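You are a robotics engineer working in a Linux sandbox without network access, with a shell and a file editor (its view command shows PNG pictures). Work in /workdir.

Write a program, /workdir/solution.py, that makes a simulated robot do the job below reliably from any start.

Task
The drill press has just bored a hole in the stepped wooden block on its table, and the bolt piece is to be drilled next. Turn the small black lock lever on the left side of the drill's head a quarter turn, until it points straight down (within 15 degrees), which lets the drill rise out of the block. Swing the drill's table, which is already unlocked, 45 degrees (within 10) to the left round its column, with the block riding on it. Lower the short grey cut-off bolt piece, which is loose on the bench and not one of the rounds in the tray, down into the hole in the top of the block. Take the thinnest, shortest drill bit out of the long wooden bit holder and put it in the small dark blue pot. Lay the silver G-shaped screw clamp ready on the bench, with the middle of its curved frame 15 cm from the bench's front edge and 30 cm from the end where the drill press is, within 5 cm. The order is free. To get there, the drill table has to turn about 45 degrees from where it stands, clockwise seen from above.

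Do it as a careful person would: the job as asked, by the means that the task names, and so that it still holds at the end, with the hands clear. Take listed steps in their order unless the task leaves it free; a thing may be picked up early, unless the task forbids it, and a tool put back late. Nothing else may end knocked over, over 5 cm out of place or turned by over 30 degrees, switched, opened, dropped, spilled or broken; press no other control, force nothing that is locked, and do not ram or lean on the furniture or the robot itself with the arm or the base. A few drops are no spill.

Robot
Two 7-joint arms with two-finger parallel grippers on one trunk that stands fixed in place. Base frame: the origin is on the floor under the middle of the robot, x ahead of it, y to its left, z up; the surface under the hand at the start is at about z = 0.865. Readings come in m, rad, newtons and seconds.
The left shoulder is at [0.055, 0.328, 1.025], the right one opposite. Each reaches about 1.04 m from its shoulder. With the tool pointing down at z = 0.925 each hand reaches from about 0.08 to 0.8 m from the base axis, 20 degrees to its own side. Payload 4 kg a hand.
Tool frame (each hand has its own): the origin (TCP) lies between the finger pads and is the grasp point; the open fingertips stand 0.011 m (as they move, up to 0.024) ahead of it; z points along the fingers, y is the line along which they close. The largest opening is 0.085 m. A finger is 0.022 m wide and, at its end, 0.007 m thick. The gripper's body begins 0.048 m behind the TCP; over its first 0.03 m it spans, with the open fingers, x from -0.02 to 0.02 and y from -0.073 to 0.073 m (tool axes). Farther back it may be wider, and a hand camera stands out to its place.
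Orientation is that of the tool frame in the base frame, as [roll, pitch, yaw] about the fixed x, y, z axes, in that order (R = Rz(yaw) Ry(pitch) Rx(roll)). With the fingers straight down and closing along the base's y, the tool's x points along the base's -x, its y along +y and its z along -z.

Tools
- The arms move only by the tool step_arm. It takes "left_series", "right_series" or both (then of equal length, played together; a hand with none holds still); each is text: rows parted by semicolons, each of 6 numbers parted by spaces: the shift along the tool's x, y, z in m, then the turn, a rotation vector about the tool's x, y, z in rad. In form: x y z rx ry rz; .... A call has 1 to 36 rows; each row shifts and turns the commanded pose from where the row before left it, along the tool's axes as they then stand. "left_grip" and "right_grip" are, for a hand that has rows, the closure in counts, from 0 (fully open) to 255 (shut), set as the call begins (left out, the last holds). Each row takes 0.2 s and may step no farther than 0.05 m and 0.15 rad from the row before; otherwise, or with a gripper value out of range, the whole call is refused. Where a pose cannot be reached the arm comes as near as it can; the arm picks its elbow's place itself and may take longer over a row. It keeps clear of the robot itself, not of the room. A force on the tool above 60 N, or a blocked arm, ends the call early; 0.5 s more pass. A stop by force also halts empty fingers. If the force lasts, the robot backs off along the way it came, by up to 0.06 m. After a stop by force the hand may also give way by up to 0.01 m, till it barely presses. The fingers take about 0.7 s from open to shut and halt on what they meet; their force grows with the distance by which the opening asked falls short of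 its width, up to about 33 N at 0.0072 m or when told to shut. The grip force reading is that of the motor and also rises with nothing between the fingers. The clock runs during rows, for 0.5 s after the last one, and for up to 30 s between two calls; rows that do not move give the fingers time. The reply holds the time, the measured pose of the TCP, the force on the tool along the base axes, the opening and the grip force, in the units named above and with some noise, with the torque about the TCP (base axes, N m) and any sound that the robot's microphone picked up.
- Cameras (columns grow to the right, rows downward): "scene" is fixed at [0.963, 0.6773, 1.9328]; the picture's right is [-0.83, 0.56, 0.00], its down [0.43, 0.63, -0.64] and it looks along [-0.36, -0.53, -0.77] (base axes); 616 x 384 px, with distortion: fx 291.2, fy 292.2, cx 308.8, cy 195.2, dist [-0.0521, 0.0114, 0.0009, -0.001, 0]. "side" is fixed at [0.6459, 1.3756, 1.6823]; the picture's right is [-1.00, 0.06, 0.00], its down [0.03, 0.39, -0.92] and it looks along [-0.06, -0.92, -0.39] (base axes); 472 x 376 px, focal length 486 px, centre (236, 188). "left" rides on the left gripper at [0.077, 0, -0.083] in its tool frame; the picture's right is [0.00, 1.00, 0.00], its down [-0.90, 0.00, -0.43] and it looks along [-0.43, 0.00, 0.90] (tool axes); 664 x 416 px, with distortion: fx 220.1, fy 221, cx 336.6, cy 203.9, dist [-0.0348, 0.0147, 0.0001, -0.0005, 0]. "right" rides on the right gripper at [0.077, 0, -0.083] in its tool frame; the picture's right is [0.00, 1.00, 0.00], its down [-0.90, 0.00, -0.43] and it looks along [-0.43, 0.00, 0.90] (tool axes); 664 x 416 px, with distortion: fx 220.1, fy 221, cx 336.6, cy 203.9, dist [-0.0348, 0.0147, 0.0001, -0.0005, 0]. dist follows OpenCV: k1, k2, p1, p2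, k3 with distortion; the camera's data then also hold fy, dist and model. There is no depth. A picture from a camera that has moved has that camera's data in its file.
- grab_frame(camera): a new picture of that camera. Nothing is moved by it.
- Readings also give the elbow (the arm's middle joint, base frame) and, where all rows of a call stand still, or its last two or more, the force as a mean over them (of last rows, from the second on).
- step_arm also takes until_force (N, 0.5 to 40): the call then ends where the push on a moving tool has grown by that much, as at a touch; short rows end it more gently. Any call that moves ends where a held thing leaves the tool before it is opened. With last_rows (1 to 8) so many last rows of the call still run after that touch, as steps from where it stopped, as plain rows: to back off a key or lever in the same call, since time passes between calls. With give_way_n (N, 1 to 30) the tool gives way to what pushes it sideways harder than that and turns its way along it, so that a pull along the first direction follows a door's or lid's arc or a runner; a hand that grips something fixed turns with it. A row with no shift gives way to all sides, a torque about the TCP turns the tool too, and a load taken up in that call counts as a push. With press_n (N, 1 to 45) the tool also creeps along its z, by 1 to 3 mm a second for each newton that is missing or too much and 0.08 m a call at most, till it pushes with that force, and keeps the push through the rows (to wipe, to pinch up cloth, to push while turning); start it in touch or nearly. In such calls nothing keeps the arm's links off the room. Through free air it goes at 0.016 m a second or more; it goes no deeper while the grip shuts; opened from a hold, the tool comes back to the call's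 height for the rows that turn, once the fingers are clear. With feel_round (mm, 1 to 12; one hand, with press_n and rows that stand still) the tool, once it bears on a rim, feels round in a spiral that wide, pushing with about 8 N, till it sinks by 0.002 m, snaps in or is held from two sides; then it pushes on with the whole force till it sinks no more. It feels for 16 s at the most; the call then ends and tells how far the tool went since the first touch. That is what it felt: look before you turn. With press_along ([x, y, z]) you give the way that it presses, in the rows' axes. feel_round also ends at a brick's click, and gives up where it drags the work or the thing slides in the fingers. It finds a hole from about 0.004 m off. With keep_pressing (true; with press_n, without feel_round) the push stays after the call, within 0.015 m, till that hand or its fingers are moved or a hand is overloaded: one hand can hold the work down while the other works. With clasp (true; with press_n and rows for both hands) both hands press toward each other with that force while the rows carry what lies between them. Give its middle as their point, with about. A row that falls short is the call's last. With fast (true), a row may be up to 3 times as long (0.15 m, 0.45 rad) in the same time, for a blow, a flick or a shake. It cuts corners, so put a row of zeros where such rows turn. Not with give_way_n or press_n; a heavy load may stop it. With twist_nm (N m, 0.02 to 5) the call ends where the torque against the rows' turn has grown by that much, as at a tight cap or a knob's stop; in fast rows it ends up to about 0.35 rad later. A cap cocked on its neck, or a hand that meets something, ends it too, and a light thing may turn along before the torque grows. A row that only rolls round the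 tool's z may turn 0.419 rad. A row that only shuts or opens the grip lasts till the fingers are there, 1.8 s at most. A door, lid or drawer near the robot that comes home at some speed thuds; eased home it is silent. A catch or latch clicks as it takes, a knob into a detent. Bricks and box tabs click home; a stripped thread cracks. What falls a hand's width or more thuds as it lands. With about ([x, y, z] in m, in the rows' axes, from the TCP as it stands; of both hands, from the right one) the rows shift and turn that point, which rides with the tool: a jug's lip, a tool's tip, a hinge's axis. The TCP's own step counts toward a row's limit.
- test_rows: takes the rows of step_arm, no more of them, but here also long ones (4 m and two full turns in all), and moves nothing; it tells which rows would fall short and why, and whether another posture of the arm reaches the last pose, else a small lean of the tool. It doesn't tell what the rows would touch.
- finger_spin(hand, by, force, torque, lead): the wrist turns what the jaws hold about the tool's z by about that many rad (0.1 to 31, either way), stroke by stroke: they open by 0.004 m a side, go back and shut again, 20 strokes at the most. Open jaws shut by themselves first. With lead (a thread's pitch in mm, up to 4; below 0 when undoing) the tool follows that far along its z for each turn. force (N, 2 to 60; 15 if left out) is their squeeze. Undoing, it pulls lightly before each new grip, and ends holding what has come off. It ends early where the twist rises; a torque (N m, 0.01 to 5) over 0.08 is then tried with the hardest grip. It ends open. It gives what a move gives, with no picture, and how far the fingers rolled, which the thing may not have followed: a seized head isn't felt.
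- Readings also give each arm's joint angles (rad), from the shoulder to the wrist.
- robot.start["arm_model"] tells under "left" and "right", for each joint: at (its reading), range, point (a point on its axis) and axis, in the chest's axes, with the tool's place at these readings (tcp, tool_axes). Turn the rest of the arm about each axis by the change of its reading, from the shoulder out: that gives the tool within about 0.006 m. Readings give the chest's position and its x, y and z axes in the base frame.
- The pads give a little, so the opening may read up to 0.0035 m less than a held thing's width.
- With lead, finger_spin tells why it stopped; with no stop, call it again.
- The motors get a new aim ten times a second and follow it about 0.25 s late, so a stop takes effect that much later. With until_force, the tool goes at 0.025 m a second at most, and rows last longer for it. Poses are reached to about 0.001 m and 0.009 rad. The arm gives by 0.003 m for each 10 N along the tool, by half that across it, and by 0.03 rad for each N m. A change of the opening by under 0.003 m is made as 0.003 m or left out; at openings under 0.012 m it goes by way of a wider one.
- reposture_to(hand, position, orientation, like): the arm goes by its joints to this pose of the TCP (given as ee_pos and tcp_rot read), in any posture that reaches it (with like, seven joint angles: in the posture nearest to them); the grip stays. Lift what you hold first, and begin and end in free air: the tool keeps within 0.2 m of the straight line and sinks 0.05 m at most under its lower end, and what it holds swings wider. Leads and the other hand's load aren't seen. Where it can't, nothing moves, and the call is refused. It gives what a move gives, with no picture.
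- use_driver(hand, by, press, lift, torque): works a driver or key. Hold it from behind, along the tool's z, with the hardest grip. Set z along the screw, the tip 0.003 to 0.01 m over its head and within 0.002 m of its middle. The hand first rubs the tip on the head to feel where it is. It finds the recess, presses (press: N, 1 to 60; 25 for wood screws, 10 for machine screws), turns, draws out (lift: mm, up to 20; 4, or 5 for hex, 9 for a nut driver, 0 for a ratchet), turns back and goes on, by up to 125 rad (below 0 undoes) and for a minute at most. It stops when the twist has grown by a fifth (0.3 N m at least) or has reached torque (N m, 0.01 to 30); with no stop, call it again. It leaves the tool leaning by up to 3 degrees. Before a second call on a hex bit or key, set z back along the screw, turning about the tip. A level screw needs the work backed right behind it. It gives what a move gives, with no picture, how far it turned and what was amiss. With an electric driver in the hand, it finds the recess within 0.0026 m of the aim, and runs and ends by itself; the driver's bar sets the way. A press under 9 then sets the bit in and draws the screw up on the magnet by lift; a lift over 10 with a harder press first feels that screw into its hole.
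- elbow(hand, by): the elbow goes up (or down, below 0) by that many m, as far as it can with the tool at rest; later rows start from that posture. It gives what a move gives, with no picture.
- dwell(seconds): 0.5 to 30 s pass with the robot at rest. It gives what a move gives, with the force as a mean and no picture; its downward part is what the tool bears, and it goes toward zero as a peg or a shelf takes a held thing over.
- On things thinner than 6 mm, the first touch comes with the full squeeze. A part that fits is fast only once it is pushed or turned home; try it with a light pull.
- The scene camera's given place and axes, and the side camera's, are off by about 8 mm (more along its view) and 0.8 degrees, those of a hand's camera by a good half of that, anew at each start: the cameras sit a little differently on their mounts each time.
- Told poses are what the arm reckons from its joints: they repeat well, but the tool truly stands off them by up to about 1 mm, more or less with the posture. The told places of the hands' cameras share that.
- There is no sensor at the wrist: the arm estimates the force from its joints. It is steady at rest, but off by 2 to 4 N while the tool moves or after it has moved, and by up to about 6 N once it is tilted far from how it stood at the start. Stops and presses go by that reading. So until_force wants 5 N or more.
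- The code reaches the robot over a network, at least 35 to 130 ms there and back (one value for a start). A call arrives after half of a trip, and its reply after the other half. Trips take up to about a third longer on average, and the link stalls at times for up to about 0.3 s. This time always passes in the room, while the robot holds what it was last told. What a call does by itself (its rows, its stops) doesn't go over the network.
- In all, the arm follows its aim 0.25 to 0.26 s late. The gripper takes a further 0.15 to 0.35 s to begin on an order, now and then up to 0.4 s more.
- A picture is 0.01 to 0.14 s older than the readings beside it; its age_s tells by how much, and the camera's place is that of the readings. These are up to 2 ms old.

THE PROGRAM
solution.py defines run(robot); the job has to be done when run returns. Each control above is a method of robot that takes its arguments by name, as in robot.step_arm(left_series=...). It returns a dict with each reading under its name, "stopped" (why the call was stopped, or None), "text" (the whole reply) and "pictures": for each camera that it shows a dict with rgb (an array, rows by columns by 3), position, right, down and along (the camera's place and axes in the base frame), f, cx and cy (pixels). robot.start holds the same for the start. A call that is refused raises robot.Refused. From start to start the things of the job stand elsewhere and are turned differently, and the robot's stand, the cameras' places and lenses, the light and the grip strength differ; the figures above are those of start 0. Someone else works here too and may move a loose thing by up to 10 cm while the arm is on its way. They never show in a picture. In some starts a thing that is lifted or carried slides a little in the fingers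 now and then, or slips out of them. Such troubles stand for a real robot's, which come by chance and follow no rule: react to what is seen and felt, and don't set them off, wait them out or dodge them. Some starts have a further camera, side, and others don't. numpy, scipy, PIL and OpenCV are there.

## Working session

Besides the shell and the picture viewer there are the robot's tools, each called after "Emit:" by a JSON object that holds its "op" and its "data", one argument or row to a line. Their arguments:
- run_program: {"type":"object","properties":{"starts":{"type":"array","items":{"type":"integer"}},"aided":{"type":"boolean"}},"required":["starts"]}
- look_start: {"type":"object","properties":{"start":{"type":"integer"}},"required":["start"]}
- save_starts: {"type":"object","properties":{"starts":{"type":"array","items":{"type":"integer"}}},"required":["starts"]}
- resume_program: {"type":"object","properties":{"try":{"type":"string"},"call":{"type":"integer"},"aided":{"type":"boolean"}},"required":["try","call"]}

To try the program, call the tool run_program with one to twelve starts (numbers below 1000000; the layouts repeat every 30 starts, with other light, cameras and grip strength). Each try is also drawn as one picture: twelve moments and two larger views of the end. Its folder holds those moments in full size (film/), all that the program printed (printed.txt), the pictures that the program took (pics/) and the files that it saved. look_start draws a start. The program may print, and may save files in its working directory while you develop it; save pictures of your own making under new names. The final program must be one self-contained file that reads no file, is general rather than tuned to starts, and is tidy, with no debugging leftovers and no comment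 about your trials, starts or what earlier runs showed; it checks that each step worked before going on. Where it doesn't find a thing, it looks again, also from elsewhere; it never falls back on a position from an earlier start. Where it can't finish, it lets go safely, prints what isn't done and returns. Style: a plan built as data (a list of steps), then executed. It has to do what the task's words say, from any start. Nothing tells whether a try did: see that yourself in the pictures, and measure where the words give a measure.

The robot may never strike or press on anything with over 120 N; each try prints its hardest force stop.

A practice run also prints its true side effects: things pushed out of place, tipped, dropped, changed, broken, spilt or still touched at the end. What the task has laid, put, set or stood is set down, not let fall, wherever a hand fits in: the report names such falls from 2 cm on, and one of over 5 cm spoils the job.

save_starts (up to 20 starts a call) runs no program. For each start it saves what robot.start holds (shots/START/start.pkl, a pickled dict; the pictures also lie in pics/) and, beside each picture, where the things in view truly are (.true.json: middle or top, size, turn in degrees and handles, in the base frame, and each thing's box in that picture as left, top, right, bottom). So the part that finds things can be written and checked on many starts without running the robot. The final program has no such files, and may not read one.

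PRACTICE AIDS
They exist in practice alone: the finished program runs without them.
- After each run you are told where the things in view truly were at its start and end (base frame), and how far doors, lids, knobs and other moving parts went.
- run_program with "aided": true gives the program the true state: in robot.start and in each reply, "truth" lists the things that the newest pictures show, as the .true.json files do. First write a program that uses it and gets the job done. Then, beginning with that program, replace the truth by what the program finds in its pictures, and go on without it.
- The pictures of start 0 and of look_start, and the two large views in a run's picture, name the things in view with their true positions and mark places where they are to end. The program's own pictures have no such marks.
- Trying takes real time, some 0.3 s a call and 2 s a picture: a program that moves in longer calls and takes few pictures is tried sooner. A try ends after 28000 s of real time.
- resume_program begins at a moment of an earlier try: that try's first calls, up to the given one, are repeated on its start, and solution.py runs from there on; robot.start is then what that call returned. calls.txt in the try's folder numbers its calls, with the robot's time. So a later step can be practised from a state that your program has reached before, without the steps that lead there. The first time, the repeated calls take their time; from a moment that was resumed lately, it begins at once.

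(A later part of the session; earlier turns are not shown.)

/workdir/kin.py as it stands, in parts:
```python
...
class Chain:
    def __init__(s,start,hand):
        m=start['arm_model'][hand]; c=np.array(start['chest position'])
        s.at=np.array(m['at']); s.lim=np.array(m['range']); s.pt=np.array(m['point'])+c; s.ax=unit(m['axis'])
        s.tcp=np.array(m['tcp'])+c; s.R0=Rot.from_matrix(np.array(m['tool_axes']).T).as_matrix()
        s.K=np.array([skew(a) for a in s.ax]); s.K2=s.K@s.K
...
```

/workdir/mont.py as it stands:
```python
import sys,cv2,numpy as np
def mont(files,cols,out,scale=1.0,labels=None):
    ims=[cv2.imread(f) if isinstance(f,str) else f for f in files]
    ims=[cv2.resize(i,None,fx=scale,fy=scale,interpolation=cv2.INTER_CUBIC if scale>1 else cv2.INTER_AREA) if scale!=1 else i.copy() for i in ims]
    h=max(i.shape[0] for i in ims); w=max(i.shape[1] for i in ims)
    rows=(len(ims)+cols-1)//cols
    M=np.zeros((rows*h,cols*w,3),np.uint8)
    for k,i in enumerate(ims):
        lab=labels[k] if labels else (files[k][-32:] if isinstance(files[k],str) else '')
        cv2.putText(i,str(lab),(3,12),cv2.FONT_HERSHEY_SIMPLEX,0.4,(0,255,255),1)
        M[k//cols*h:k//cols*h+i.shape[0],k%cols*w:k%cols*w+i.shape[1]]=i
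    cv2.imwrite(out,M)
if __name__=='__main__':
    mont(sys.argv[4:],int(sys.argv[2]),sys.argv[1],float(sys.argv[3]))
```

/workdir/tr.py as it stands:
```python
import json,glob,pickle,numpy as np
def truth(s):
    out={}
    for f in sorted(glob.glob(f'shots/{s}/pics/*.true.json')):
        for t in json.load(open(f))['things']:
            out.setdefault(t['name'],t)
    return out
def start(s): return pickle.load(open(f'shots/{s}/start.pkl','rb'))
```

```bash
cd /workdir; cut -c1-200 runs/005_start0/printed.txt | head -24; cat runs/005_start0/trace.txt; python3 mont.py v/a.png 2 1.3 $(ls runs/005_start0/pics/*.png | grep -v /000_ | head -4)
```

```text
line right t 1.8 None [0.4201, -0.1198, 1.0495] F [-0.5, -0.6, -0.7] w 0.0851 0.0 q [2.806, -0.52, 1.836, 1.557, 0.503, 1.459, 2.142] {"right joints allow a turn about the tool's z of": [5.411, -1.396
grip right t 3.3 None [0.4203, -0.1199, 1.0497] F [0.2, -0.6, 0.0] w 0.0084 0.1 q [2.803, -0.52, 1.833, 1.559, 0.504, 1.457, 2.143] {"right joints allow a turn about the tool's z of": [5.411, -1.396]}
refused it found no way there; nothing moved
grip right t 5.0 None [0.4202, -0.1199, 1.0497] F [0.2, -0.6, 0.0] w 0.0851 0.1 q [2.803, -0.52, 1.833, 1.559, 0.504, 1.457, 2.143] {"right joints allow a turn about the tool's z of": [5.411, -1.396]}
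line right t 8.2 None [0.4202, -0.1193, 1.0497] F [0.3, 0.2, -1.6] w 0.0851 0.1 q [2.892, -0.41, 2.068, 1.557, 0.367, 1.395, 0.714] {"right joints allow a turn about the tool's z of": [3.84, -2.967]}
grip right t 10.2 None [0.4202, -0.1193, 1.0499] F [0.3, 0.1, -1.6] w 0.0 26.3 q [2.892, -0.41, 2.068, 1.557, 0.367, 1.395, 0.716] {"right joints allow a turn about the tool's z of": [3.84, -2.967]}
line right t 13.3 None [0.3, -0.4, 1.0997] F [0.7, 2.4, -1.4] w 0.0 26.3 q [2.04, 0.222, 2.587, 1.84, -0.115, 1.491, 2.135] {"right joints allow a turn about the tool's z of": [6.283, -1.047]}
line left t 19.8 None [0.4234, 0.2316, 1.1562] F [-1.8, 0.0, -0.1] w 0.0851 0.2 q [-2.59, -0.436, -2.033, 1.267, -0.7, 2.047, -3.06] {'left hand out of reach, approached as far as the arm can': 'row 6
line left t 20.5 None [0.4237, 0.2301, 1.1561] F [-2.1, -0.3, 0.8] w 0.0851 0.1 q [-2.594, -0.44, -2.035, 1.267, -0.709, 2.054, -3.06] {'left hand out of reach, approached as far as the arm can': 'row
line left t 21.2 None [0.4238, 0.2288, 1.1552] F [-2.4, -0.3, 1.2] w 0.0851 0.1 q [-2.595, -0.438, -2.033, 1.279, -0.719, 2.047, -3.061] {'left hand out of reach, approached as far as the arm can': 'r
line left t 22.0 None [0.4241, 0.2272, 1.1542] F [-2.6, 0.1, 0.9] w 0.0851 0.0 q [-2.59, -0.44, -2.032, 1.281, -0.719, 2.044, -3.063] {'left hand out of reach, approached as far as the arm can': 'row 
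line left t 22.8 None [0.4249, 0.2268, 1.154] F [-2.1, -0.3, 1.1] w 0.0851 0.1 q [-2.594, -0.442, -2.032, 1.281, -0.726, 2.047, -3.065] {'left hand out of reach, approached as far as the arm can': 'ro
line left t 23.5 None [0.4251, 0.2264, 1.1535] F [-1.3, -0.9, 0.5] w 0.0851 0.1 q [-2.592, -0.443, -2.03, 1.283, -0.728, 2.046, -3.065] {'left hand out of reach, approached as far as the arm can': 'ro
line left t 24.3 None [0.4264, 0.2244, 1.1514] F [-1.2, 0.1, 0.6] w 0.0851 0.1 q [-2.595, -0.449, -2.03, 1.288, -0.738, 2.046, -3.07] {'left hand out of reach, approached as far as the arm can': 'row 
line left t 25.1 None [0.4274, 0.2226, 1.1504] F [-1.2, 0.8, 0.7] w 0.0851 0.1 q [-2.599, -0.45, -2.032, 1.295, -0.749, 2.042, -3.065] {'left hand out of reach, approached as far as the arm can': 'row
line left t 25.8 None [0.4285, 0.2207, 1.1482] F [-1.2, 1.4, 0.7] w 0.0851 0.1 q [-2.588, -0.466, -2.002, 1.3, -0.77, 2.053, -3.058] {'left hand out of reach, approached as far as the arm can': 'row 1
line left t 26.6 None [0.4291, 0.2173, 1.147] F [-1.3, 0.8, 0.8] w 0.0851 0.0 q [-2.576, -0.466, -1.997, 1.307, -0.775, 2.044, -3.07] {'left hand out of reach, approached as far as the arm can': 'row 
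line left t 27.4 None [0.4292, 0.2142, 1.1455] F [-1.3, 1.3, 0.4] w 0.0851 0.1 q [-2.56, -0.48, -1.955, 1.321, -0.805, 2.054, -3.063] {'left hand out of reach, approached as far as the arm can': 'row 
line left t 28.2 None [0.4297, 0.2118, 1.1438] F [-1.3, 0.2, -0.5] w 0.0851 0.1 q [-2.559, -0.478, -1.953, 1.337, -0.815, 2.046, -3.065] {'left hand out of reach, approached as far as the arm can': 'r
line left t 29.0 None [0.4296, 0.21, 1.1434] F [-1.5, 0.5, -1.1] w 0.0851 0.0 q [-2.541, -0.485, -1.923, 1.344, -0.827, 2.051, -3.063] {'left hand out of reach, approached as far as the arm can': 'row
line left t 29.8 None [0.4301, 0.2088, 1.1432] F [-1.3, 0.3, -1.4] w 0.0851 0.0 q [-2.541, -0.483, -1.922, 1.353, -0.838, 2.046, -3.065] {'left hand out of reach, approached as far as the arm can': 'r
line left t 30.5 None [0.4296, 0.2066, 1.1429] F [-0.5, 0.3, -1.2] w 0.0851 0.0 q [-2.545, -0.487, -1.923, 1.354, -0.846, 2.051, -3.067] {'left hand out of reach, approached as far as the arm can': 'r
line left t 31.8 None [0.4297, 0.2059, 1.1426] F [-0.4, 0.2, -1.7] w 0.0 26.9 q [-2.536, -0.482, -1.918, 1.367, -0.848, 2.042, -3.067] {'left hand out of reach, approached as far as the arm can': 'row
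line left t 32.6 None [0.4303, 0.2031, 1.1428] F [-0.9, 1.0, -1.0] w 0.0 26.7 q [-2.52, -0.494, -1.89, 1.365, -0.862, 2.053, -3.063] {'left hand out of reach, approached as far as the arm can': 'row 1
["a", "left", [0.3735, 0.3351, 1.1293], [3.142, 0.002, -3.142], [-1.899, -0.354, -1.36, 1.569, -0.347, 1.646, -2.615]]
["still", "left", [0.3735, 0.3351, 1.1293], [3.142, 0.002, -3.142], [-1.899, -0.354, -1.36, 1.569, -0.347, 1.646, -2.615]]
["still", "left", [0.3735, 0.3351, 1.1293], [3.142, 0.002, -3.142], [-1.899, -0.354, -1.36, 1.569, -0.347, 1.646, -2.615]]
["still", "left", [0.3735, 0.3351, 1.1293], [3.142, 0.002, -3.142], [-1.899, -0.354, -1.36, 1.569, -0.347, 1.646, -2.615]]
["m", "left", [0.4234, 0.2316, 1.1562], [-2.782, -0.335, -2.896], [-2.59, -0.436, -2.033, 1.267, -0.7, 2.047, -3.06]]
["m", "left", [0.4237, 0.2301, 1.1561], [-2.775, -0.342, -2.897], [-2.594, -0.44, -2.035, 1.267, -0.709, 2.054, -3.06]]
["m", "left", [0.4238, 0.2288, 1.1552], [-2.762, -0.342, -2.892], [-2.595, -0.438, -2.033, 1.279, -0.719, 2.047, -3.061]]
["m", "left", [0.4241, 0.2272, 1.1542], [-2.762, -0.342, -2.892], [-2.59, -0.44, -2.032, 1.281, -0.719, 2.044, -3.063]]
["m", "left", [0.4249, 0.2268, 1.154], [-2.758, -0.345, -2.89], [-2.594, -0.442, -2.032, 1.281, -0.726, 2.047, -3.065]]
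["m", "left", [0.4251, 0.2264, 1.1535], [-2.759, -0.346, -2.888], [-2.592, -0.443, -2.03, 1.283, -0.728, 2.046, -3.065]]
["m", "left", [0.4264, 0.2244, 1.1514], [-2.752, -0.353, -2.882], [-2.595, -0.449, -2.03, 1.288, -0.738, 2.046, -3.07]]
["m", "left", [0.4274, 0.2226, 1.1504], [-2.74, -0.354, -2.887], [-2.599, -0.45, -2.032, 1.295, -0.749, 2.042, -3.065]]
["m", "left", [0.4285, 0.2207, 1.1482], [-2.733, -0.361, -2.88], [-2.588, -0.466, -2.002, 1.3, -0.77, 2.053, -3.058]]
["m", "left", [0.4291, 0.2173, 1.147], [-2.733, -0.361, -2.871], [-2.576, -0.466, -1.997, 1.307, -0.775, 2.044, -3.07]]
["m", "left", [0.4292, 0.2142, 1.1455], [-2.719, -0.368, -2.861], [-2.56, -0.48, -1.955, 1.321, -0.805, 2.054, -3.063]]
["m", "left", [0.4297, 0.2118, 1.1438], [-2.705, -0.37, -2.857], [-2.559, -0.478, -1.953, 1.337, -0.815, 2.046, -3.065]]
["m", "left", [0.4296, 0.21, 1.1434], [-2.705, -0.37, -2.848], [-2.541, -0.485, -1.923, 1.344, -0.827, 2.051, -3.063]]
["m", "left", [0.4301, 0.2088, 1.1432], [-2.691, -0.372, -2.843], [-2.541, -0.483, -1.922, 1.353, -0.838, 2.046, -3.065]]
["m", "left", [0.4296, 0.2066, 1.1429], [-2.684, -0.379, -2.847], [-2.545, -0.487, -1.923, 1.354, -0.846, 2.051, -3.067]]
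```

View /workdir/v/a.png

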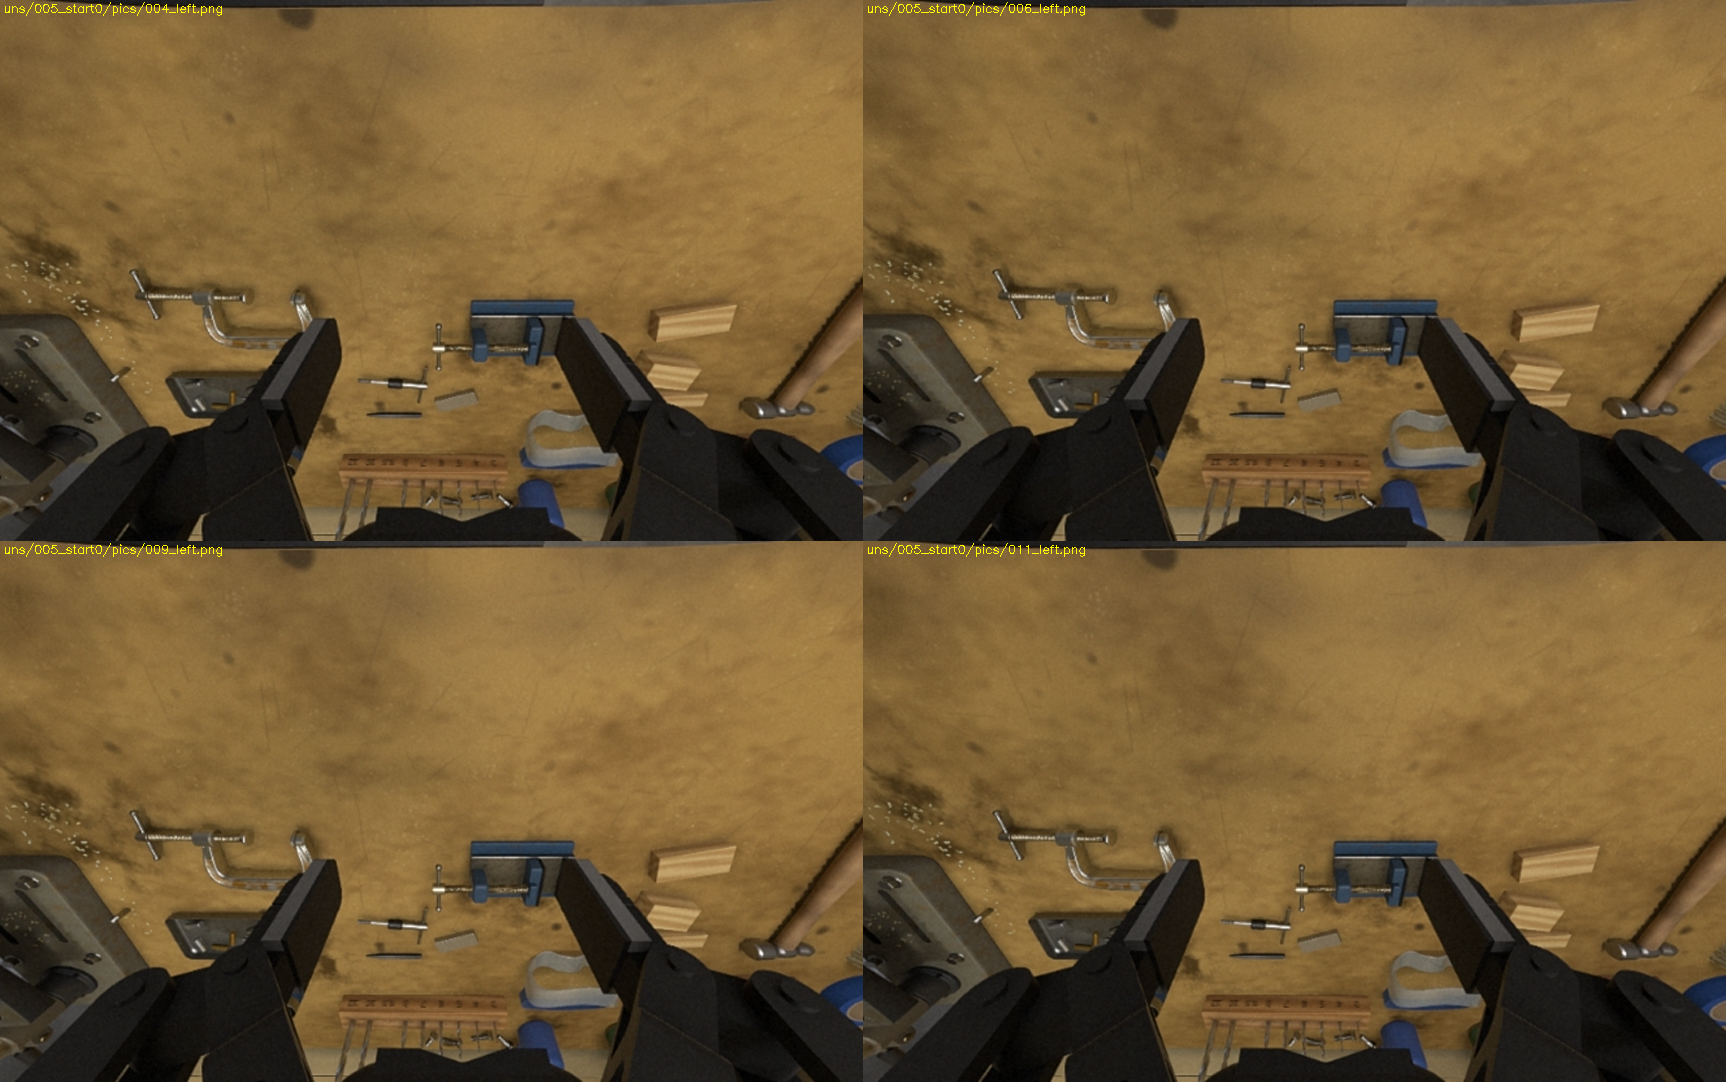

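```bash
cd /workdir; cat > t1.py <<'E'
from tr import *; from dev import *
np.set_printoptions(precision=3,suppress=True,linewidth=200)
st=start(0); C={h:Chain(st,h) for h in('left','right')}
seqs=[('left',[[-1.841,0.302,-2.257,1.792,0.593,0.913,-0.579],[-0.707,0.661,-1.023,2.087,2.635,0.773,-2.279],[-0.742,1.056,-0.937,1.756,2.922,0.656,-2.183],[-0.398,0.693,-0.789,1.611,2.611,-0.108,-2.012],[0.866,0.169,0.408,2.026,2.962,-0.339,-3.009],[-0.435,1.356,-1.637,1.991,3.021,0.461,-1.676],[-0.307,1.211,-1.758,1.663,2.616,0.211,-1.398],[-1.014,0.744,-1.852,2.194,2.107,0.513,-1.536]]),
('right',[[1.82,-0.483,1.223,1.621,0.456,1.684,2.559],[2.806,-0.52,1.836,1.557,0.503,1.459,2.142],[2.892,-0.41,2.068,1.557,0.367,1.395,0.714],[2.04,0.222,2.587,1.84,-0.115,1.491,2.135]])]
for h,S in seqs:
    c=C[h]
    for a,b in zip(S,S[1:]):
        P0,_,R0=c.fk(a);P1,_,R1=c.fk(b); w=Rot.from_matrix(R0[0].T@R1[0]).as_rotvec(); q=np.array(a)
        for k in range(1,41):
            q,e=c.ik(P0[0,7]+(P1[0,7]-P0[0,7])*k/40,R0[0]@Rot.from_rotvec(w*k/40).as_matrix(),q,it=5,margin=0)
        print(h,np.array(b),q[0],'elbow err',np.linalg.norm(c.fk(q)[0][0,3]-P1[0,3]).round(3))
E
python3 t1.py
```

```text
left [-0.707  0.661 -1.023  2.087  2.635  0.773 -2.279] [-0.604  0.572 -0.839  2.09   2.728  0.709 -2.463] elbow err 0.044
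left [-0.742  1.056 -0.937  1.756  2.922  0.656 -2.183] [-0.731  1.043 -0.913  1.756  2.937  0.651 -2.217] elbow err 0.007
left [-0.398  0.693 -0.789  1.611  2.611 -0.108 -2.012] [-0.408  0.701 -0.81   1.611  2.734 -0.102 -2.126] elbow err 0.004
left [ 0.866  0.169  0.408  2.026  2.962 -0.339 -3.009] [ 0.777  0.166  0.304  2.023  3.028 -0.336 -3.054] elbow err 0.007
left [-0.435  1.356 -1.637  1.991  3.021  0.461 -1.676] [-0.437  1.337 -1.618  1.991  3.054  0.458 -1.734] elbow err 0.008
left [-0.307  1.211 -1.758  1.663  2.616  0.211 -1.398] [-0.318  1.159 -1.696  1.663  2.894  0.182 -1.729] elbow err 0.022
left [-1.014  0.744 -1.852  2.194  2.107  0.513 -1.536] [-1.012  0.749 -1.855  2.194  2.103  0.519 -1.53 ] elbow err 0.002
right [ 2.806 -0.52   1.836  1.557  0.503  1.459  2.142] [ 2.805 -0.522  1.832  1.557  0.506  1.46   2.139] elbow err 0.001
right [ 2.892 -0.41   2.068  1.557  0.367  1.395  0.714] [ 3.    -0.349  2.27   1.554  0.274  1.367  0.813] elbow err 0.032
right [ 2.04   0.222  2.587  1.84  -0.115  1.491  2.135] [ 2.056  0.219  2.598  1.84  -0.112  1.49   2.13 ] elbow err 0.002
```

```bash
cd /workdir; cat > p0_head.py <<'E'
"""Bench job at a drill press, done with two arms and their hand cameras.

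Lengths are in metres and angles in degrees, except joint angles and rotation vectors.
"""
from dataclasses import dataclass, field

import cv2
import numpy as np
from scipy import ndimage
from scipy.optimize import least_squares, minimize
from scipy.sparse.csgraph import dijkstra
from scipy.spatial.transform import Rotation

UP = np.array([0.0, 0.0, 1.0])
HANDS = ("left", "right")


class Trouble(Exception):
    """A step did not go as it should."""


# ---------------------------------------------------------------- geometry

def norm(v):
    return np.linalg.norm(v, axis=-1)


def unit(v):
    v = np.asarray(v, float)
    return v / norm(v)[..., None]


def heading(angle):
    """Level unit vector at this angle from the base's x axis."""
    a = np.radians(angle)
    return np.stack([np.cos(a), np.sin(a), np.zeros_like(a)], -1)


def bearing(v):
    return np.degrees(np.arctan2(v[..., 1], v[..., 0]))


def wrap(angle):
    return (angle + 180.0) % 360.0 - 180.0


def turn(vector):
    return Rotation.from_rotvec(vector).as_matrix()


def turn_between(first, second):
    """Rotation vector, in the axes of the first frame, that leads to the second."""
    return Rotation.from_matrix(np.swapaxes(first, -1, -2) @ second).as_rotvec()


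def about_up(angle):
    return turn(np.radians(angle) * UP)


def at_height(point, z):
    return np.array([point[0], point[1], z])


def aim(azimuth, pitch, roll=0.0):
    """Tool axes with the fingers along azimuth, pitch below level, the camera on top."""
    p = np.radians(pitch)
    z = heading(azimuth) * np.cos(p) - UP * np.sin(p)
    x = heading(azimuth) * np.sin(p) + UP * np.cos(p)
    return np.stack([x, np.cross(z, x), z], 1) @ about_up(roll)


@dataclass
class Frame:
    """An upright frame: its origin and its turn about the vertical."""
    origin: np.ndarray
    yaw: float = 0.0

    def to_base(self, local):
        return self.origin + np.asarray(local, float) @ about_up(self.yaw).T

    def to_local(self, point):
        return (np.asarray(point, float) - self.origin) @ about_up(self.yaw)


@dataclass
class Solid:
    """An upright box between two corners given in a frame; its upright edges may be rounded."""
    frame: Frame
    low: tuple
    high: tuple
    rounding: float = 0.0

    def distance(self, points):
        low, high = np.array(self.low), np.array(self.high)
        d = np.abs(self.frame.to_local(points) - (low + high) / 2) - (high - low) / 2
        x, y = d[..., 0] + self.rounding, d[..., 1] + self.rounding
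        side = np.hypot(np.maximum(x, 0), np.maximum(y, 0)) + np.minimum(np.maximum(x, y), 0)
        side, z = side - self.rounding, d[..., 2]
        return np.hypot(np.maximum(side, 0), np.maximum(z, 0)) + np.minimum(np.maximum(side, z), 0)


def post(foot, radius, height):
    """An upright cylinder."""
    return Solid(Frame(np.array(foot, float)), (-radius, -radius, 0), (radius, radius, height), radius)
E
cat > p1_arm.py <<'E'


# ---------------------------------------------------------------- arms

FULL_OPENING = 0.085
CAMERA_PLACE = np.array([0.077, 0.0, -0.083])
CAMERA_TILT = 25.5
HAND_BALLS = np.array([  # x, y, z in tool axes, radius
    [0, 0, -0.078, 0.036], [0, 0, -0.110, 0.043], [0, 0, -0.150, 0.047], [0, 0, -0.200, 0.052],
    [0, 0, -0.250, 0.062], [0.084, 0.006, -0.097, 0.026], [0.084, -0.006, -0.097, 0.026],
    [0.058, 0.025, -0.150, 0.030], [0.058, -0.025, -0.150, 0.030],
    [-0.043, 0.012, -0.075, 0.024], [-0.043, -0.012, -0.075, 0.024],
    [-0.043, 0.012, -0.105, 0.024], [-0.043, -0.012, -0.105, 0.024]])
FINGER_BALLS = 4


def fingertip_reach(opening):
    """How far the fingertips stand ahead of the TCP."""
    return 0.024 - 0.013 * (opening / FULL_OPENING) ** 2


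def hand_balls(opening):
    """Balls that cover the hand, the finger pads' first."""
    half, tip = opening / 2, fingertip_reach(opening)
    finger = np.array([[0, half + 0.003, tip - 0.010, 0.011], [0, half + 0.005, tip - 0.028, 0.012],
                       [0, half + 0.016, tip - 0.052, 0.019], [0, 0.04 + 0.35 * half, -0.062, 0.022]])
    both = np.stack([finger, finger * [1, -1, 1, 1]], 1).reshape(-1, 4)
    return np.vstack([both, HAND_BALLS])


class Chain:
    """Kinematics of one arm, for many postures at a time."""

    def __init__(self, start, hand):
        model = start["arm_model"][hand]
        origin, axes = np.array(start["chest position"]), np.array(start["chest axes"])
        self.at = np.array(model["at"])
        self.low, self.high = np.array(model["range"]).T
        self.points = origin + np.array(model["point"] + [model["tcp"]]) @ axes
        self.axes = unit(np.array(model["axis"]) @ axes)
        self.tool = Rotation.from_matrix((np.array(model["tool_axes"]) @ axes).T).as_matrix()
        self.cross = np.array([np.cross(axis, -np.eye(3)) for axis in self.axes])

    def forward(self, q):
        """Points on the joints' axes and the TCP, the joints' axes, and the tool's axes."""
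        change = np.atleast_2d(q) - self.at
        rotation = np.tile(np.eye(3), (len(change), 1, 1))
        points, axes = [np.tile(self.points[0], (len(change), 1))], []
        for i, cross in enumerate(self.cross):
            angle = change[:, i, None, None]
            axes.append(rotation @ self.axes[i])
            rotation = rotation @ (np.eye(3) + np.sin(angle) * cross + (1 - np.cos(angle)) * (cross @ cross))
            points.append(points[-1] + rotation @ (self.points[i + 1] - self.points[i]))
        return np.stack(points, 1), np.stack(axes, 1), rotation @ self.tool

    def solve(self, place, axes, q, rounds):
        """Least-norm inverse kinematics from the postures q; also gives what is left to go."""
        for done in range(rounds + 1):
            points, joint_axes, tool = self.forward(q)
            swing = Rotation.from_matrix(axes @ np.swapaxes(tool, 1, 2)).as_rotvec()
            error = np.hstack([place - points[:, 7], 0.3 * swing])
            if done == rounds:
                return q, norm(error)
            rates = np.concatenate([np.cross(joint_axes, points[:, 7:] - points[:, :7]), 0.3 * joint_axes], 2)
            damping = (2e-5 + 0.1 * norm(error) ** 2)[:, None, None] * np.eye(6)
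            step = rates @ np.linalg.solve(np.swapaxes(rates, 1, 2) @ rates + damping, error[..., None])
            q = np.clip(q + step[..., 0], self.low + 0.04, self.high - 0.04)

    def follow(self, q, place, axes, steps):
        """Postures along straight tool paths from q to these poses, and whether they get there."""
        points, _, tool = self.forward(q)
        swing = turn_between(tool, axes)
        path, reached = [], np.ones(len(q), bool)
        for part in np.linspace(0, 1, steps + 1)[1:]:
            q, left = self.solve(points[:, 7] + part * (place - points[:, 7]), tool @ turn(part * swing), q, 4)
            reached &= left < 0.001
            path.append(q)
        return np.stack(path, 1), reached

    def balls(self, q, opening):
        """Centres and radii of balls that cover the hand and the moving links."""
        points, axes, tool = self.forward(q)
        hand = hand_balls(opening)
        shoulder, elbow, wrist = points[:, 1], points[:, 3], points[:, 5]
        links = [(wrist + side * 0.025 * axes[:, 5], 0.058) for side in (-1, 1)]
        links += [(wrist + part * (elbow - wrist), 0.065) for part in (0.25, 0.5, 0.75)]
        links += [(elbow + side * 0.025 * axes[:, 3], 0.07) for side in (-1, 1)]
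        links += [(elbow + part * (shoulder - elbow), 0.07) for part in (0.2, 0.4, 0.6)]
        centres = points[:, 7:] + hand[:, :3] @ np.swapaxes(tool, 1, 2)
        return (np.concatenate([centres, np.stack([c for c, _ in links], 1)], 1),
                np.r_[hand[:, 3], [r for _, r in links]])


@dataclass
class Way:
    """One way to do a move: a first pose, further poses joined by straight lines, and a cost."""
    poses: list
    cost: float = 0.0
    note: object = None
    posture: np.ndarray = None
    direct: bool = False


class Arm:
    """One arm: plans postures that keep clear of the room's solids, and carries them out."""

    def __init__(self, cell, hand):
        self.cell, self.hand = cell, hand
        self.chain = Chain(cell.robot.start, hand)
        self.side = 1.0 if hand == "left" else -1.0
        self.shoulder = self.chain.points[1]
        self.load = np.zeros((0, 4))
        self.random = np.random.default_rng(0)

    def read(self, name):
        return np.array(self.cell.reading[f"{self.hand}_{name}"], float)

    q = property(lambda self: self.read("joint angles"))
    place = property(lambda self: self.read("ee_pos"))
    axes = property(lambda self: Rotation.from_euler("xyz", self.read("tcp_rot")).as_matrix())
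    opening = property(lambda self: float(self.read("grip_width")))
    force = property(lambda self: self.read("force"))
    other = property(lambda self: self.cell.arms[HANDS[self.hand == "left"]])

    def clearance(self, q, opening=None, touch=()):
        """Least gap to the room and the robot. The pads and the load may touch the solids named."""
        shape = q.shape[:-1]
        q = q.reshape(-1, 7)
        centres, radii = self.chain.balls(q, self.opening if opening is None else opening)
        points, _, tool = self.chain.forward(q)
        centres = np.concatenate([points[:, 7:] + self.load[:, :3] @ np.swapaxes(tool, 1, 2), centres], 1)
        radii = np.r_[self.load[:, 3], radii]
        tips = len(self.load) + FINGER_BALLS
        gap = np.full(len(q), 0.1)
        for name, solid in self.cell.room.items():
            part = slice(tips if name in touch else 0, -8 if name == self.hand else None)
            gap = np.minimum(gap, (solid.distance(centres[:, part]) - radii[part]).min(1))
        others, other_radii = self.other.chain.balls(self.other.q, self.other.opening)
        for centre, radius in zip(others[0], other_radii):
            gap = np.minimum(gap, (norm(centres - centre) - radii).min(1) - radius - 0.02)
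        return gap.reshape(shape)

    def strain(self, path):
        """Cost of paths for nearing the joints' ends, a straight wrist or a twisted arm."""
        room = np.minimum(path - self.chain.low, self.chain.high - path)
        room[..., 3] = np.minimum(3 * (path[..., 3] - self.chain.low[3]), 2 * (self.chain.high[3] - path[..., 3]))
        cost = 4 * np.maximum(0.4 - room, 0).sum(-1) + np.maximum(0.25 - np.abs(path[..., 5]), 0)
        cost += 0.08 * (path[..., [0, 2, 4, 6]] ** 2).sum(-1)
        return cost.max(1) + 0.3 * np.abs(np.diff(path, axis=1, prepend=path[:, :1])).max((1, 2))

    def seeds(self, places):
        """Random elbow-up postures that face these places."""
        q = np.array([0, 0.5, 0, 1.6, 0, 0.4, 0]) + self.random.normal(size=(len(places), 7)) * [
            0.4, 0.3, 0.7, 0.2, 0.9, 0.8, 1.0]
        q[:, 0] += np.radians(bearing(places - self.shoulder)) * self.chain.axes[0, 2]
        return np.clip(q, self.chain.low + 0.1, self.chain.high - 0.1)

    def rank(self, ways, opening=None, touch=(), margin=0.004):
        """The ways that this arm can go, each with its first posture, the best first."""
        places = np.array([[pose[0] for pose in way.poses] for way in ways], float)
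        axes = np.array([[pose[1] for pose in way.poses] for way in ways], float)
        count = len(ways)
        lead, reached = self.chain.follow(np.tile(self.q, (count, 1)), places[:, 0], axes[:, 0], 16)
        lead_gap = np.full(count, -1.0)
        if reached.any():
            needed = min(0.012, self.clearance(self.q[None], touch=touch)[0] - 0.002)
            lead_gap[reached] = self.clearance(lead[reached], touch=touch).min(1) - needed
        straight = np.flatnonzero(lead_gap > 0)
        which = np.repeat(np.arange(count), int(np.clip(600 // count, 5, 40)))
        q, left = self.chain.solve(places[which, 0], axes[which, 0], self.seeds(places[which, 0]), 25)
        which, q = np.r_[straight, which[left < 0.001]], np.vstack([lead[straight, -1], q[left < 0.001]])
        if not len(q):
            return []
        cost = 0.6 + 0.25 * np.abs(q - self.q).max(1)
        cost[:len(straight)] = 0.3 * self.strain(lead[straight]) + 0.15 * np.abs(lead[straight, -1] - self.q).max(1)
        path, good = q[:, None], np.ones(len(q), bool)
        for k in range(1, places.shape[1]):
            length = max(norm(places[:, k] - places[:, k - 1]).max() / 0.02,
                         norm(turn_between(axes[:, k - 1], axes[:, k])).max() / 0.1)
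            leg, reached = self.chain.follow(path[:, -1], places[which, k], axes[which, k], int(min(length, 14)) + 1)
            path, good = np.concatenate([path, leg], 1), good & reached
        gap = np.full(len(q), -1.0)
        if good.any():
            gap[good] = self.clearance(path[good], opening, touch).min(1)
        cost += self.strain(path) + 60 * np.maximum(0.025 - gap, 0) + np.array([way.cost for way in ways])[which]
        return [Way(ways[which[i]].poses, cost[i], ways[which[i]].note, q[i], i < len(straight))
                for i in np.argsort(cost) if gap[i] > margin][:8]

    def swing_is_clear(self, first, second, margin):
        """Whether the joints can run straight from one posture to another."""
        parts = np.linspace(0, 1, int(np.abs(second - first).max() / 0.05) + 3)[:, None]
        path = first + parts * (second - first)
        tcp = self.chain.forward(path)[0][:, 7]
        if norm(tcp - tcp[0] - parts * (tcp[-1] - tcp[0])).max() > 0.16:
            return False
        if tcp[:, 2].min() < min(tcp[0, 2], tcp[-1, 2]) - 0.035:
            return False
        gap = self.clearance(path)
        needed = np.minimum(margin, np.minimum(gap[0] + 0.1 * parts[:, 0], gap[-1] + 0.1 * (1 - parts[:, 0])) - 0.003)
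        return bool((gap >= needed).all())

    def route(self, goal, margin=0.03):
        """Postures that lead from here to the goal by clear swings, or None."""
        here = self.q
        if self.swing_is_clear(here, goal, margin):
            return [goal]
        parts = self.random.uniform(size=(900, 1))
        spread = self.random.normal(size=(900, 7)) * self.random.uniform(0.1, 0.7, (900, 1))
        stops = np.clip(here + parts * (goal - here) + spread, self.chain.low + 0.2, self.chain.high - 0.2)
        nodes = np.vstack([here, goal, stops[self.clearance(stops) > margin + 0.015][:120]])
        lengths = norm(nodes[:, None] - nodes) + 0.8
        checked = set()
        for _ in range(500):
            before = dijkstra(lengths, indices=1, return_predecessors=True)[1]
            if before[0] < 0:
                break
            chain = [0]
            while chain[-1] != 1:
                chain.append(before[chain[-1]])
            for a, b in zip(chain, chain[1:]):
                if (a, b) not in checked and not self.swing_is_clear(nodes[a], nodes[b], margin):
                    lengths[a, b] = lengths[b, a] = 0
                    break
                checked.add((a, b))
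            else:
                return list(nodes[chain[1:]])
        return None

    def swing(self, posture):
        """Go to a posture by the joints; False if the robot refuses."""
        points, _, tool = self.chain.forward(posture)
        try:
            reply = self.cell.call("reposture_to", hand=self.hand, position=points[0, 7].tolist(), like=posture.tolist(),
                                   orientation=Rotation.from_matrix(tool[0]).as_euler("xyz").tolist())
        except self.cell.robot.Refused:
            return False
        if reply["stopped"]:
            raise Trouble(f"the {self.hand} arm was stopped: {reply['stopped']}")
        return True

    def begin(self, ranked):
        """Go to the first pose of the best of these ranked ways that can be got to."""
        for way in ranked:
            if not way.direct:
                stops = self.route(way.posture)
                before = self.q
                if stops is None or not all(self.swing(stop) for stop in stops):
                    if np.abs(self.q - before).max() > 0.05:
                        ranked[:] = [Way(w.poses, w.cost, w.note, w.posture) for w in ranked]
                    continue
            self.glide(way.poses[0])
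            return way
        raise Trouble(f"the {self.hand} arm finds no clear way")

    def reach(self, ways, **limits):
        return self.begin(self.rank(ways, **limits))

    def step(self, rows, opening=None, **options):
        options[f"{self.hand}_series"] = ";".join(" ".join(f"{v:.5f}" for v in row) for row in rows)
        if opening is not None:
            options[f"{self.hand}_grip"] = int(round(255 * np.clip(1 - opening / FULL_OPENING, 0, 1)))
        return self.cell.call("step_arm", **options)

    def glide(self, *poses, pace=0.035, contact=False, **options):
        """Move the tool in straight lines through the poses, by at most pace in a row."""
        place, axes, rows = self.place, self.axes, []
        for goal, goal_axes in poses:
            swing = turn_between(axes, goal_axes)
            count = int(max(norm(goal - place) / pace, norm(swing) / min(0.13, 5 * pace))) + 1
            rows += [np.r_[(goal - place) @ axes @ turn(swing * k / count), swing] / count for k in range(count)]
            place, axes = goal, goal_axes
        if len(rows) == 1 and norm(rows[0]) < 0.0004:
            return self.cell.reading
        for first in range(0, len(rows), 36):
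            reply = self.step(rows[first:first + 36], **options)
            if reply["stopped"]:
                break
        if not contact and (norm(self.place - place) > 0.008 or norm(turn_between(self.axes, axes)) > 0.06):
            raise Trouble(f"the {self.hand} hand fell short of a pose ({reply['stopped'] or 'out of reach'})")
        return reply

    def shift(self, by, **options):
        return self.glide((self.place + by, self.axes), **options)

    def grip(self, opening):
        """Set the fingers' opening, and give the opening that they come to."""
        self.step([np.zeros(6)], opening)
        return self.opening
E
cat > p2_cell.py <<'E'


# ---------------------------------------------------------------- the robot and its room

class Cell:
    """The robot, its newest readings, and the solids that its arms keep clear of."""

    def __init__(self, robot):
        self.robot = robot
        self.reading = robot.start
        self.arms = {hand: Arm(self, hand) for hand in HANDS}
        self.room = {hand: post(at_height(arm.chain.points[0], 0), 0.06, arm.shoulder[2] + 0.06)
                     for hand, arm in self.arms.items()}
        self.room["mast"] = post((-0.02, 0, 0), 0.045, 1.8)
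        self.room["mast head"] = Solid(Frame(np.zeros(3)), (-0.13, -0.13, 1.56), (0.16, 0.13, 1.85))

    def call(self, control, **arguments):
        reply = getattr(self.robot, control)(**arguments)
        if "t" in reply:
            self.reading = reply
        return reply
E
cat > dev.py <<'E'
import json,pickle,sys,time
import numpy as np
for f in ('p0_head','p1_arm','p2_cell'): exec(compile(open(f'/workdir/{f}.py').read(),f,'exec'))
np.set_printoptions(precision=4,suppress=True,linewidth=200)
def view(cam,target):
    d=np.array(target,float)-cam; R=aim(bearing(d),np.degrees(np.arctan2(-d[2],np.hypot(*d[:2])))-25.5); return np.array(cam)-R@CAMERA_PLACE,R
def rough_room(c,dx=0,dy=0):
    B=Frame(np.array([dx,dy,0.]))
    c.room.update(bench=Solid(B,(0.2,-0.38,0),(1.1,1.5,0.865)),wall=Solid(B,(1.1,-2,0),(1.5,2,3)),
      base=Solid(B,(0.55,-0.39,0.8),(0.86,-0.21,0.9)),table=Solid(B,(0.56,-0.39,0.96),(0.82,-0.21,0.99)),
      column=post(B.to_base((0.781,-0.3,0.8)),0.04,0.6),head=Solid(B,(0.575,-0.39,1.26),(1.0,-0.255,1.36)),cover=Solid(B,(0.585,-0.39,1.35),(1.02,-0.22,1.43)),
      quill=post(B.to_base((0.652,-0.311,1.03)),0.028,0.3))
def log(a,tag=''):
    r=a.cell.reading; print(tag,a.hand,'t',r['t'],r['stopped'],a.place,'F',a.force,'w',a.opening,a.read('finger_force'),'q',a.q.round(2),{k:v for k,v in r.items() if not k.startswith(('left_','right_','chest')) and 'allow a turn' not in k and k not in('t','stopped','text','pictures','truth','arm_model')},flush=True)
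def go(a,pose,*more,**kw):
    w=a.reach([Way([pose,*more])],**kw); log(a,'go d=%s'%w.direct); return w
def pic(a):
    p=a.cell.robot.grab_frame(camera=a.hand)['pictures'][a.hand]
    with open('shots.pkl','ab') as f: pickle.dump((a.hand,p,a.place,a.axes,a.opening),f)
    return p
E
cat > solution.py <<'E'
import sys; sys.path.insert(0,'/workdir')
from dev import *
def run(robot):
    c=Cell(robot); rough_room(c); L,Rr=c.arms['left'],c.arms['right']
    Rr.glide((np.array([0.42,-0.14,1.05]),Rr.axes)); Rr.grip(0.01)
    go(L,view([0.42,0.17,1.17],[0.42,-0.14,1.13])); pic(L)
    Rr.glide((Rr.place,Rr.axes@about_up(90))); pic(L)
    Rr.grip(0.03); pic(L)
    Rr.glide((np.array([0.3,-0.45,1.1]),Rr.axes))
    for v in [view([0.55,0.0,1.3],[0.63,-0.26,1.25]),view([0.66,0.0,1.32],[0.66,-0.26,1.22]),view([0.66,-0.02,1.18],[0.66,-0.3,1.0]),view([0.48,-0.12,1.2],[0.66,-0.3,1.0]),view([0.46,-0.1,1.36],[0.62,-0.28,1.27])]:
        go(L,v); pic(L)
    R=aim(-60,10); piv=np.array([0.634,-0.249,1.272]); ex=unit([-1,-0.08,0])
    def tip(a):
        a=np.radians(a); u=ex*np.cos(a)-UP*np.sin(a); n=UP*np.cos(a)+ex*np.sin(a)
        return piv+u*0.046+n*0.019-R[:,2]*0.014
    L.grip(0)
    go(L,(tip(0)+[0,0,0.012]-R[:,2]*0.06,R)); pic(L)
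    L.glide((tip(0)+[0,0,0.012],R)); pic(L)
    for a in (0,15,30,45,60,75,85,90,95): L.glide((tip(a),R),pace=0.006,contact=True); log(L,f'{a} {tip(a)}')
    pic(L)
    L.glide((tip(80)-R[:,2]*0.06,R),contact=True); L.grip(0.085)
    go(L,view([0.55,-0.03,1.27],[0.63,-0.26,1.2])); pic(L)
    go(L,view([0.5,0.35,1.25],[0.7,0.35,0.9]))
    for v in [view([0.4,-0.3,1.2],[0.65,-0.3,1.0]),view([0.42,-0.45,1.25],[0.68,-0.33,1.2])]:
        go(Rr,v); pic(Rr)
    Rr.grip(0); P=np.array([0.781,-0.3,0.981])
    def push(a):
        R=aim(15-a*0.8,35); return P+about_up(-a)@np.array([-0.198,-0.085-0.009,0])-R[:,2]*0.016,R
    p,R=push(-5); go(Rr,(p-R[:,2]*0.06,R),(p,R),push(20),push(45),touch=('table',),margin=-0.02); Rr.glide((p,R)); pic(Rr)
    for a in range(0,46,5): Rr.glide(push(a),pace=0.01,contact=True); log(Rr,str(a))
    pic(Rr); p,R=push(40); Rr.glide((p-R[:,2]*0.06,R),contact=True); Rr.grip(0.085)
    del c.room['table']
    R=aim(-40,50)
    for p in ([0.62,-0.16,1.13],[0.66,-0.2,1.09],[0.67,-0.2,1.06]):
        go(Rr,(np.array(p),R),margin=-0.02); pic(Rr)
    Rr.glide((np.array([0.45,-0.25,1.15]),R)); 
    for p in ([0.62,-0.12,1.13],[0.665,-0.19,1.07]):
        go(L,(np.array(p),aim(-55,50)),margin=-0.02); pic(L)
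E
```

```text
(no output)
```

Emit:
{"op": "run_program", "data": {
  "starts": [0]
}}

```text
start 0: the program crashed; ended at 72 s after 48 calls; force stops 0; side effects: none; picture: runs/006_start0/film.png
truly, at the start (base frame, m): quill lock lever middle [0.61, -0.253, 1.272], turned to 90.0 degrees (shut 0.0, open 90.0); drill table middle [0.676, -0.297, 0.978], turned to 0.0 degrees (shut 0.0, open 60.0); cut-off bolt piece middle [0.656, -0.183, 0.878], turned -9.0 degrees; holding block bore top [0.652, -0.311, 1.009], turned -90.0 degrees; 3 mm drill bit middle [0.91, 0.436, 0.903], turned 30.0 degrees; dip pot middle [0.851, 0.048, 0.89], turned 48.0 degrees; rusty screw clamp middle [0.547, 0.077, 0.877], turned -91.0 degrees; workbench top [0.65, 0.54, 0.865], turned -90.0 degrees; chuck sleeve middle [0.652, -0.311, 1.155], turned to 0.0 degrees (shut -290.0, open 700.0); 9.5 mm drill bit middle [0.652, -0.311, 1.089], turned -90.0 degrees; chuck collar middle [0.652, -0.311, 1.179], turned to -0.0 degrees (shut 0.0, open 360.0); vice screw middle [0.57, 0.369, 0.908], turned to -0.0 degrees (shut -4200.0, open 3540.0); quill middle [0.652, -0.311, 1.256], slid to -0.0 (shut -0.036, open 0.014); split holding block middle [0.652, -0.305, 1.01], turned -90.0 degrees; vice jaw middle [0.57, 0.46, 0.897], slid to -0.0 (shut -0.035, open 0.03); drill vice middle [0.57, 0.447, 0.893], turned -90.0 degrees
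truly, at the end (base frame, m): quill lock lever middle [0.635, -0.251, 1.247], turned to -0.0 degrees (shut 0.0, open 90.0); drill table middle [0.676, -0.297, 0.978], turned to 0.0 degrees (shut 0.0, open 60.0); holding block bore top [0.652, -0.311, 1.009], turned -90.0 degrees; dip pot middle [0.851, 0.048, 0.89], turned 48.0 degrees; rusty screw clamp middle [0.547, 0.077, 0.877], turned -91.0 degrees; workbench top [0.65, 0.54, 0.865], turned -90.0 degrees; vice screw middle [0.57, 0.369, 0.908], turned to -0.0 degrees (shut -4200.0, open 3540.0); vice jaw middle [0.57, 0.46, 0.897], slid to -0.0 (shut -0.035, open 0.03); drill vice middle [0.57, 0.447, 0.893], turned -90.0 degrees; thread tap middle [0.675, 0.255, 0.874], turned -10.0 degrees; aluminium flat bar middle [0.72, 0.36, 0.87], turned -70.0 degrees; stop button middle [0.592, -0.335, 1.289], slid to -0.0 (shut 0.0, open 0.004); centre punch middle [0.76, 0.25, 0.869], turned 0.0 degrees; start button middle [0.589, -0.297, 1.289], slid to -0.0 (shut 0.0, open 0.004); 9.5 mm drill bit middle [0.652, -0.311, 1.125], turned -90.0 degrees; speed dial middle [0.582, -0.317, 1.319], turned to -0.0 degrees (shut 0.0, open 220.0)
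truly, parts that move: quill lock lever turns from 0 (shut) to 90 (open) degrees: 90 at the start, -0 to 90 on the way, -0 at the end; drill table turns from 0 (shut) to 60 (open) degrees: 0 at the start, 0 to 0 on the way, 0 at the end; chuck sleeve turns from -290 (shut) to 700 (open) degrees: 0 at the start, 0 to 0 on the way, 0 at the end; chuck collar turns from 0 (shut) to 360 (open) degrees: -0 at the start, -0 to -0 on the way, -0 at the end; vice screw turns from -4200 (shut) to 3540 (open) degrees: -0 at the start, -0 to -0 on the way, -0 at the end; quill slides from -36 (shut) to 14 (open) mm: -0 at the start, -36 to -0 on the way, -36 at the end; vice jaw slides from -35 (shut) to 30 (open) mm: -0 at the start, -0 to -0 on the way, -0 at the end; clamp screw turns from -6120 (shut) to 10440 (open) degrees: 0 at the start, 0 to 0 on the way, 0 at the end
 0.7   2.02  0.24 -0.63 -0.47] {}
go d=True left t 44.6 None [ 0.5184 -0.1662  1.2907] F [-2.   1.5 -3.2] w 0.0851 0.0 q [ 1.38  0.28  0.73  1.91  0.22 -0.69 -0.38] {}
go d=True left t 48.9 None [ 0.5521 -0.189   1.3158] F [-2.6 -0.1 -0.3] w 0.0 26.0 q [ 0.96  0.29  0.43  1.49  1.5  -0.52 -1.52] {}
0 [ 0.5813 -0.2407  1.2934] left t 51.3 None [ 0.5818 -0.241   1.2931] F [ 0.   0.  -0.4] w 0.0 26.1 q [ 0.95  0.43  0.4   1.36  1.43 -0.49 -1.5 ] {}
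15 [ 0.5779 -0.241   1.2809] left t 52.4 None [ 0.5802 -0.2405  1.2926] F [ 5.1 -2.8  9.8] w 0.0 26.1 q [ 0.95  0.43  0.39  1.39  1.34 -0.49 -1.41] {}
30 [ 0.5779 -0.241   1.2679] left t 54.0 None [ 0.5776 -0.24    1.2849] F [ 7.4 -5.3 24.2] w 0.0 26.1 q [ 0.94  0.43  0.39  1.43  1.23 -0.5  -1.29] {}
45 [ 0.5813 -0.2407  1.2553] left t 55.5 None [ 0.5713 -0.2437  1.2517] F [-5.  -1.1 20.8] w 0.0 26.9 q [ 0.94  0.44  0.37  1.46  1.25 -0.51 -1.29] {}
60 [ 0.5878 -0.2402  1.2441] left t 56.9 None [ 0.5808 -0.2431  1.2389] F [-13.4  -1.5  14.5] w 0.0 26.2 q [ 0.93  0.47  0.37  1.46  1.2  -0.52 -1.24] {}
75 [ 0.5969 -0.2395  1.2349] left t 58.0 None [ 0.5934 -0.242   1.2308] F [-17.5  -2.   11.9] w 0.0 25.9 q [ 0.9   0.5   0.36  1.44  1.18 -0.55 -1.23] {}
85 [ 0.6042 -0.2389  1.2303] left t 59.0 None [ 0.6019 -0.2412  1.2272] F [-19.3  -4.7  10.1] w 0.0 26.2 q [ 0.89  0.52  0.37  1.44  1.17 -0.56 -1.21] {}
90 [ 0.6082 -0.2386  1.2284] left t 59.9 None [ 0.6063 -0.241   1.226 ] F [-20.9  -6.    7.7] w 0.0 25.6 q [ 0.88  0.52  0.37  1.43  1.14 -0.56 -1.19] {}
95 [ 0.6122 -0.2382  1.227 ] left t 60.9 None [ 0.6078 -0.2407  1.2256] F [-25.2  -6.2   5.6] w 0.0 25.7 q [ 0.87  0.53  0.36  1.43  1.16 -0.57 -1.2 ] {}
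go d=True left t 65.1 None [ 0.5803 -0.119   1.2084] F [-3.9  1.1 -1.8] w 0.0851 0.0 q [ 0.48  0.57  0.18  1.79  0.9  -1.3  -0.67] {}
go d=False left t 71.8 None [0.524  0.3495 1.1398] F [-0.2  0.2  0.6] w 0.0851 0.1 q [ 0.12 -0.2   0.18  2.16 -0.14  0.22  0.19] {}
Traceback (most recent call last):
  File "solution.py", line 25, in run
    go(Rr,v); pic(Rr)
    ~~^^^^^^
  File "/workdir/dev.py", line 16, in go
    w=a.reach([Way([pose,*more])],**kw); log(a,'go d=%s'%w.direct); return w
  File "p1_arm", line 256, in reach
  File "p1_arm", line 253, in begin
dev.Trouble: the right arm finds no clear way
```

```bash
cd /workdir; cut -c1-160 runs/006_start0/printed.txt | head -7;  python3 mont.py v/a.png 3 1 $(ls runs/006_start0/pics/*.png | grep -v /000_ )
```

```text
go d=False left t 22.0 None [0.4203 0.0677 1.1225] F [-3.1  1.4 -1.1] w 0.0851 0.0 q [ 2.28 -1.2   1.98  2.18  1.9  -0.92 -0.39] {}
go d=False left t 36.5 None [ 0.5787 -0.0955  1.2477] F [-0.9  1.2 -1.9] w 0.0851 0.0 q [ 0.48  0.56  0.25  1.77  0.89 -1.43 -0.73] {}
go d=True left t 38.0 None [ 0.6603 -0.0895  1.249 ] F [-0.6  1.2 -1.6] w 0.0851 0.1 q [ 0.3   0.83  0.28  1.02  1.27 -1.54 -1.32] {}
go d=True left t 39.7 None [ 0.6598 -0.0932  1.0935] F [-1.3  0.5 -0.9] w 0.0851 0.0 q [ 0.35  0.93  0.35  1.16  1.36 -1.52 -1.1 ] {}
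go d=True left t 42.1 None [ 0.5253 -0.1652  1.1061] F [-1.2 -0.4 -2.5] w 0.0851 0.1 q [ 1.35  0.47  0.7   2.02  0.24 -0.63 -0.47] {}
go d=True left t 44.6 None [ 0.5184 -0.1662  1.2907] F [-2.   1.5 -3.2] w 0.0851 0.0 q [ 1.38  0.28  0.73  1.91  0.22 -0.69 -0.38] {}
go d=True left t 48.9 None [ 0.5521 -0.189   1.3158] F [-2.6 -0.1 -0.3] w 0.0 26.0 q [ 0.96  0.29  0.43  1.49  1.5  -0.52 -1.52] {}
```

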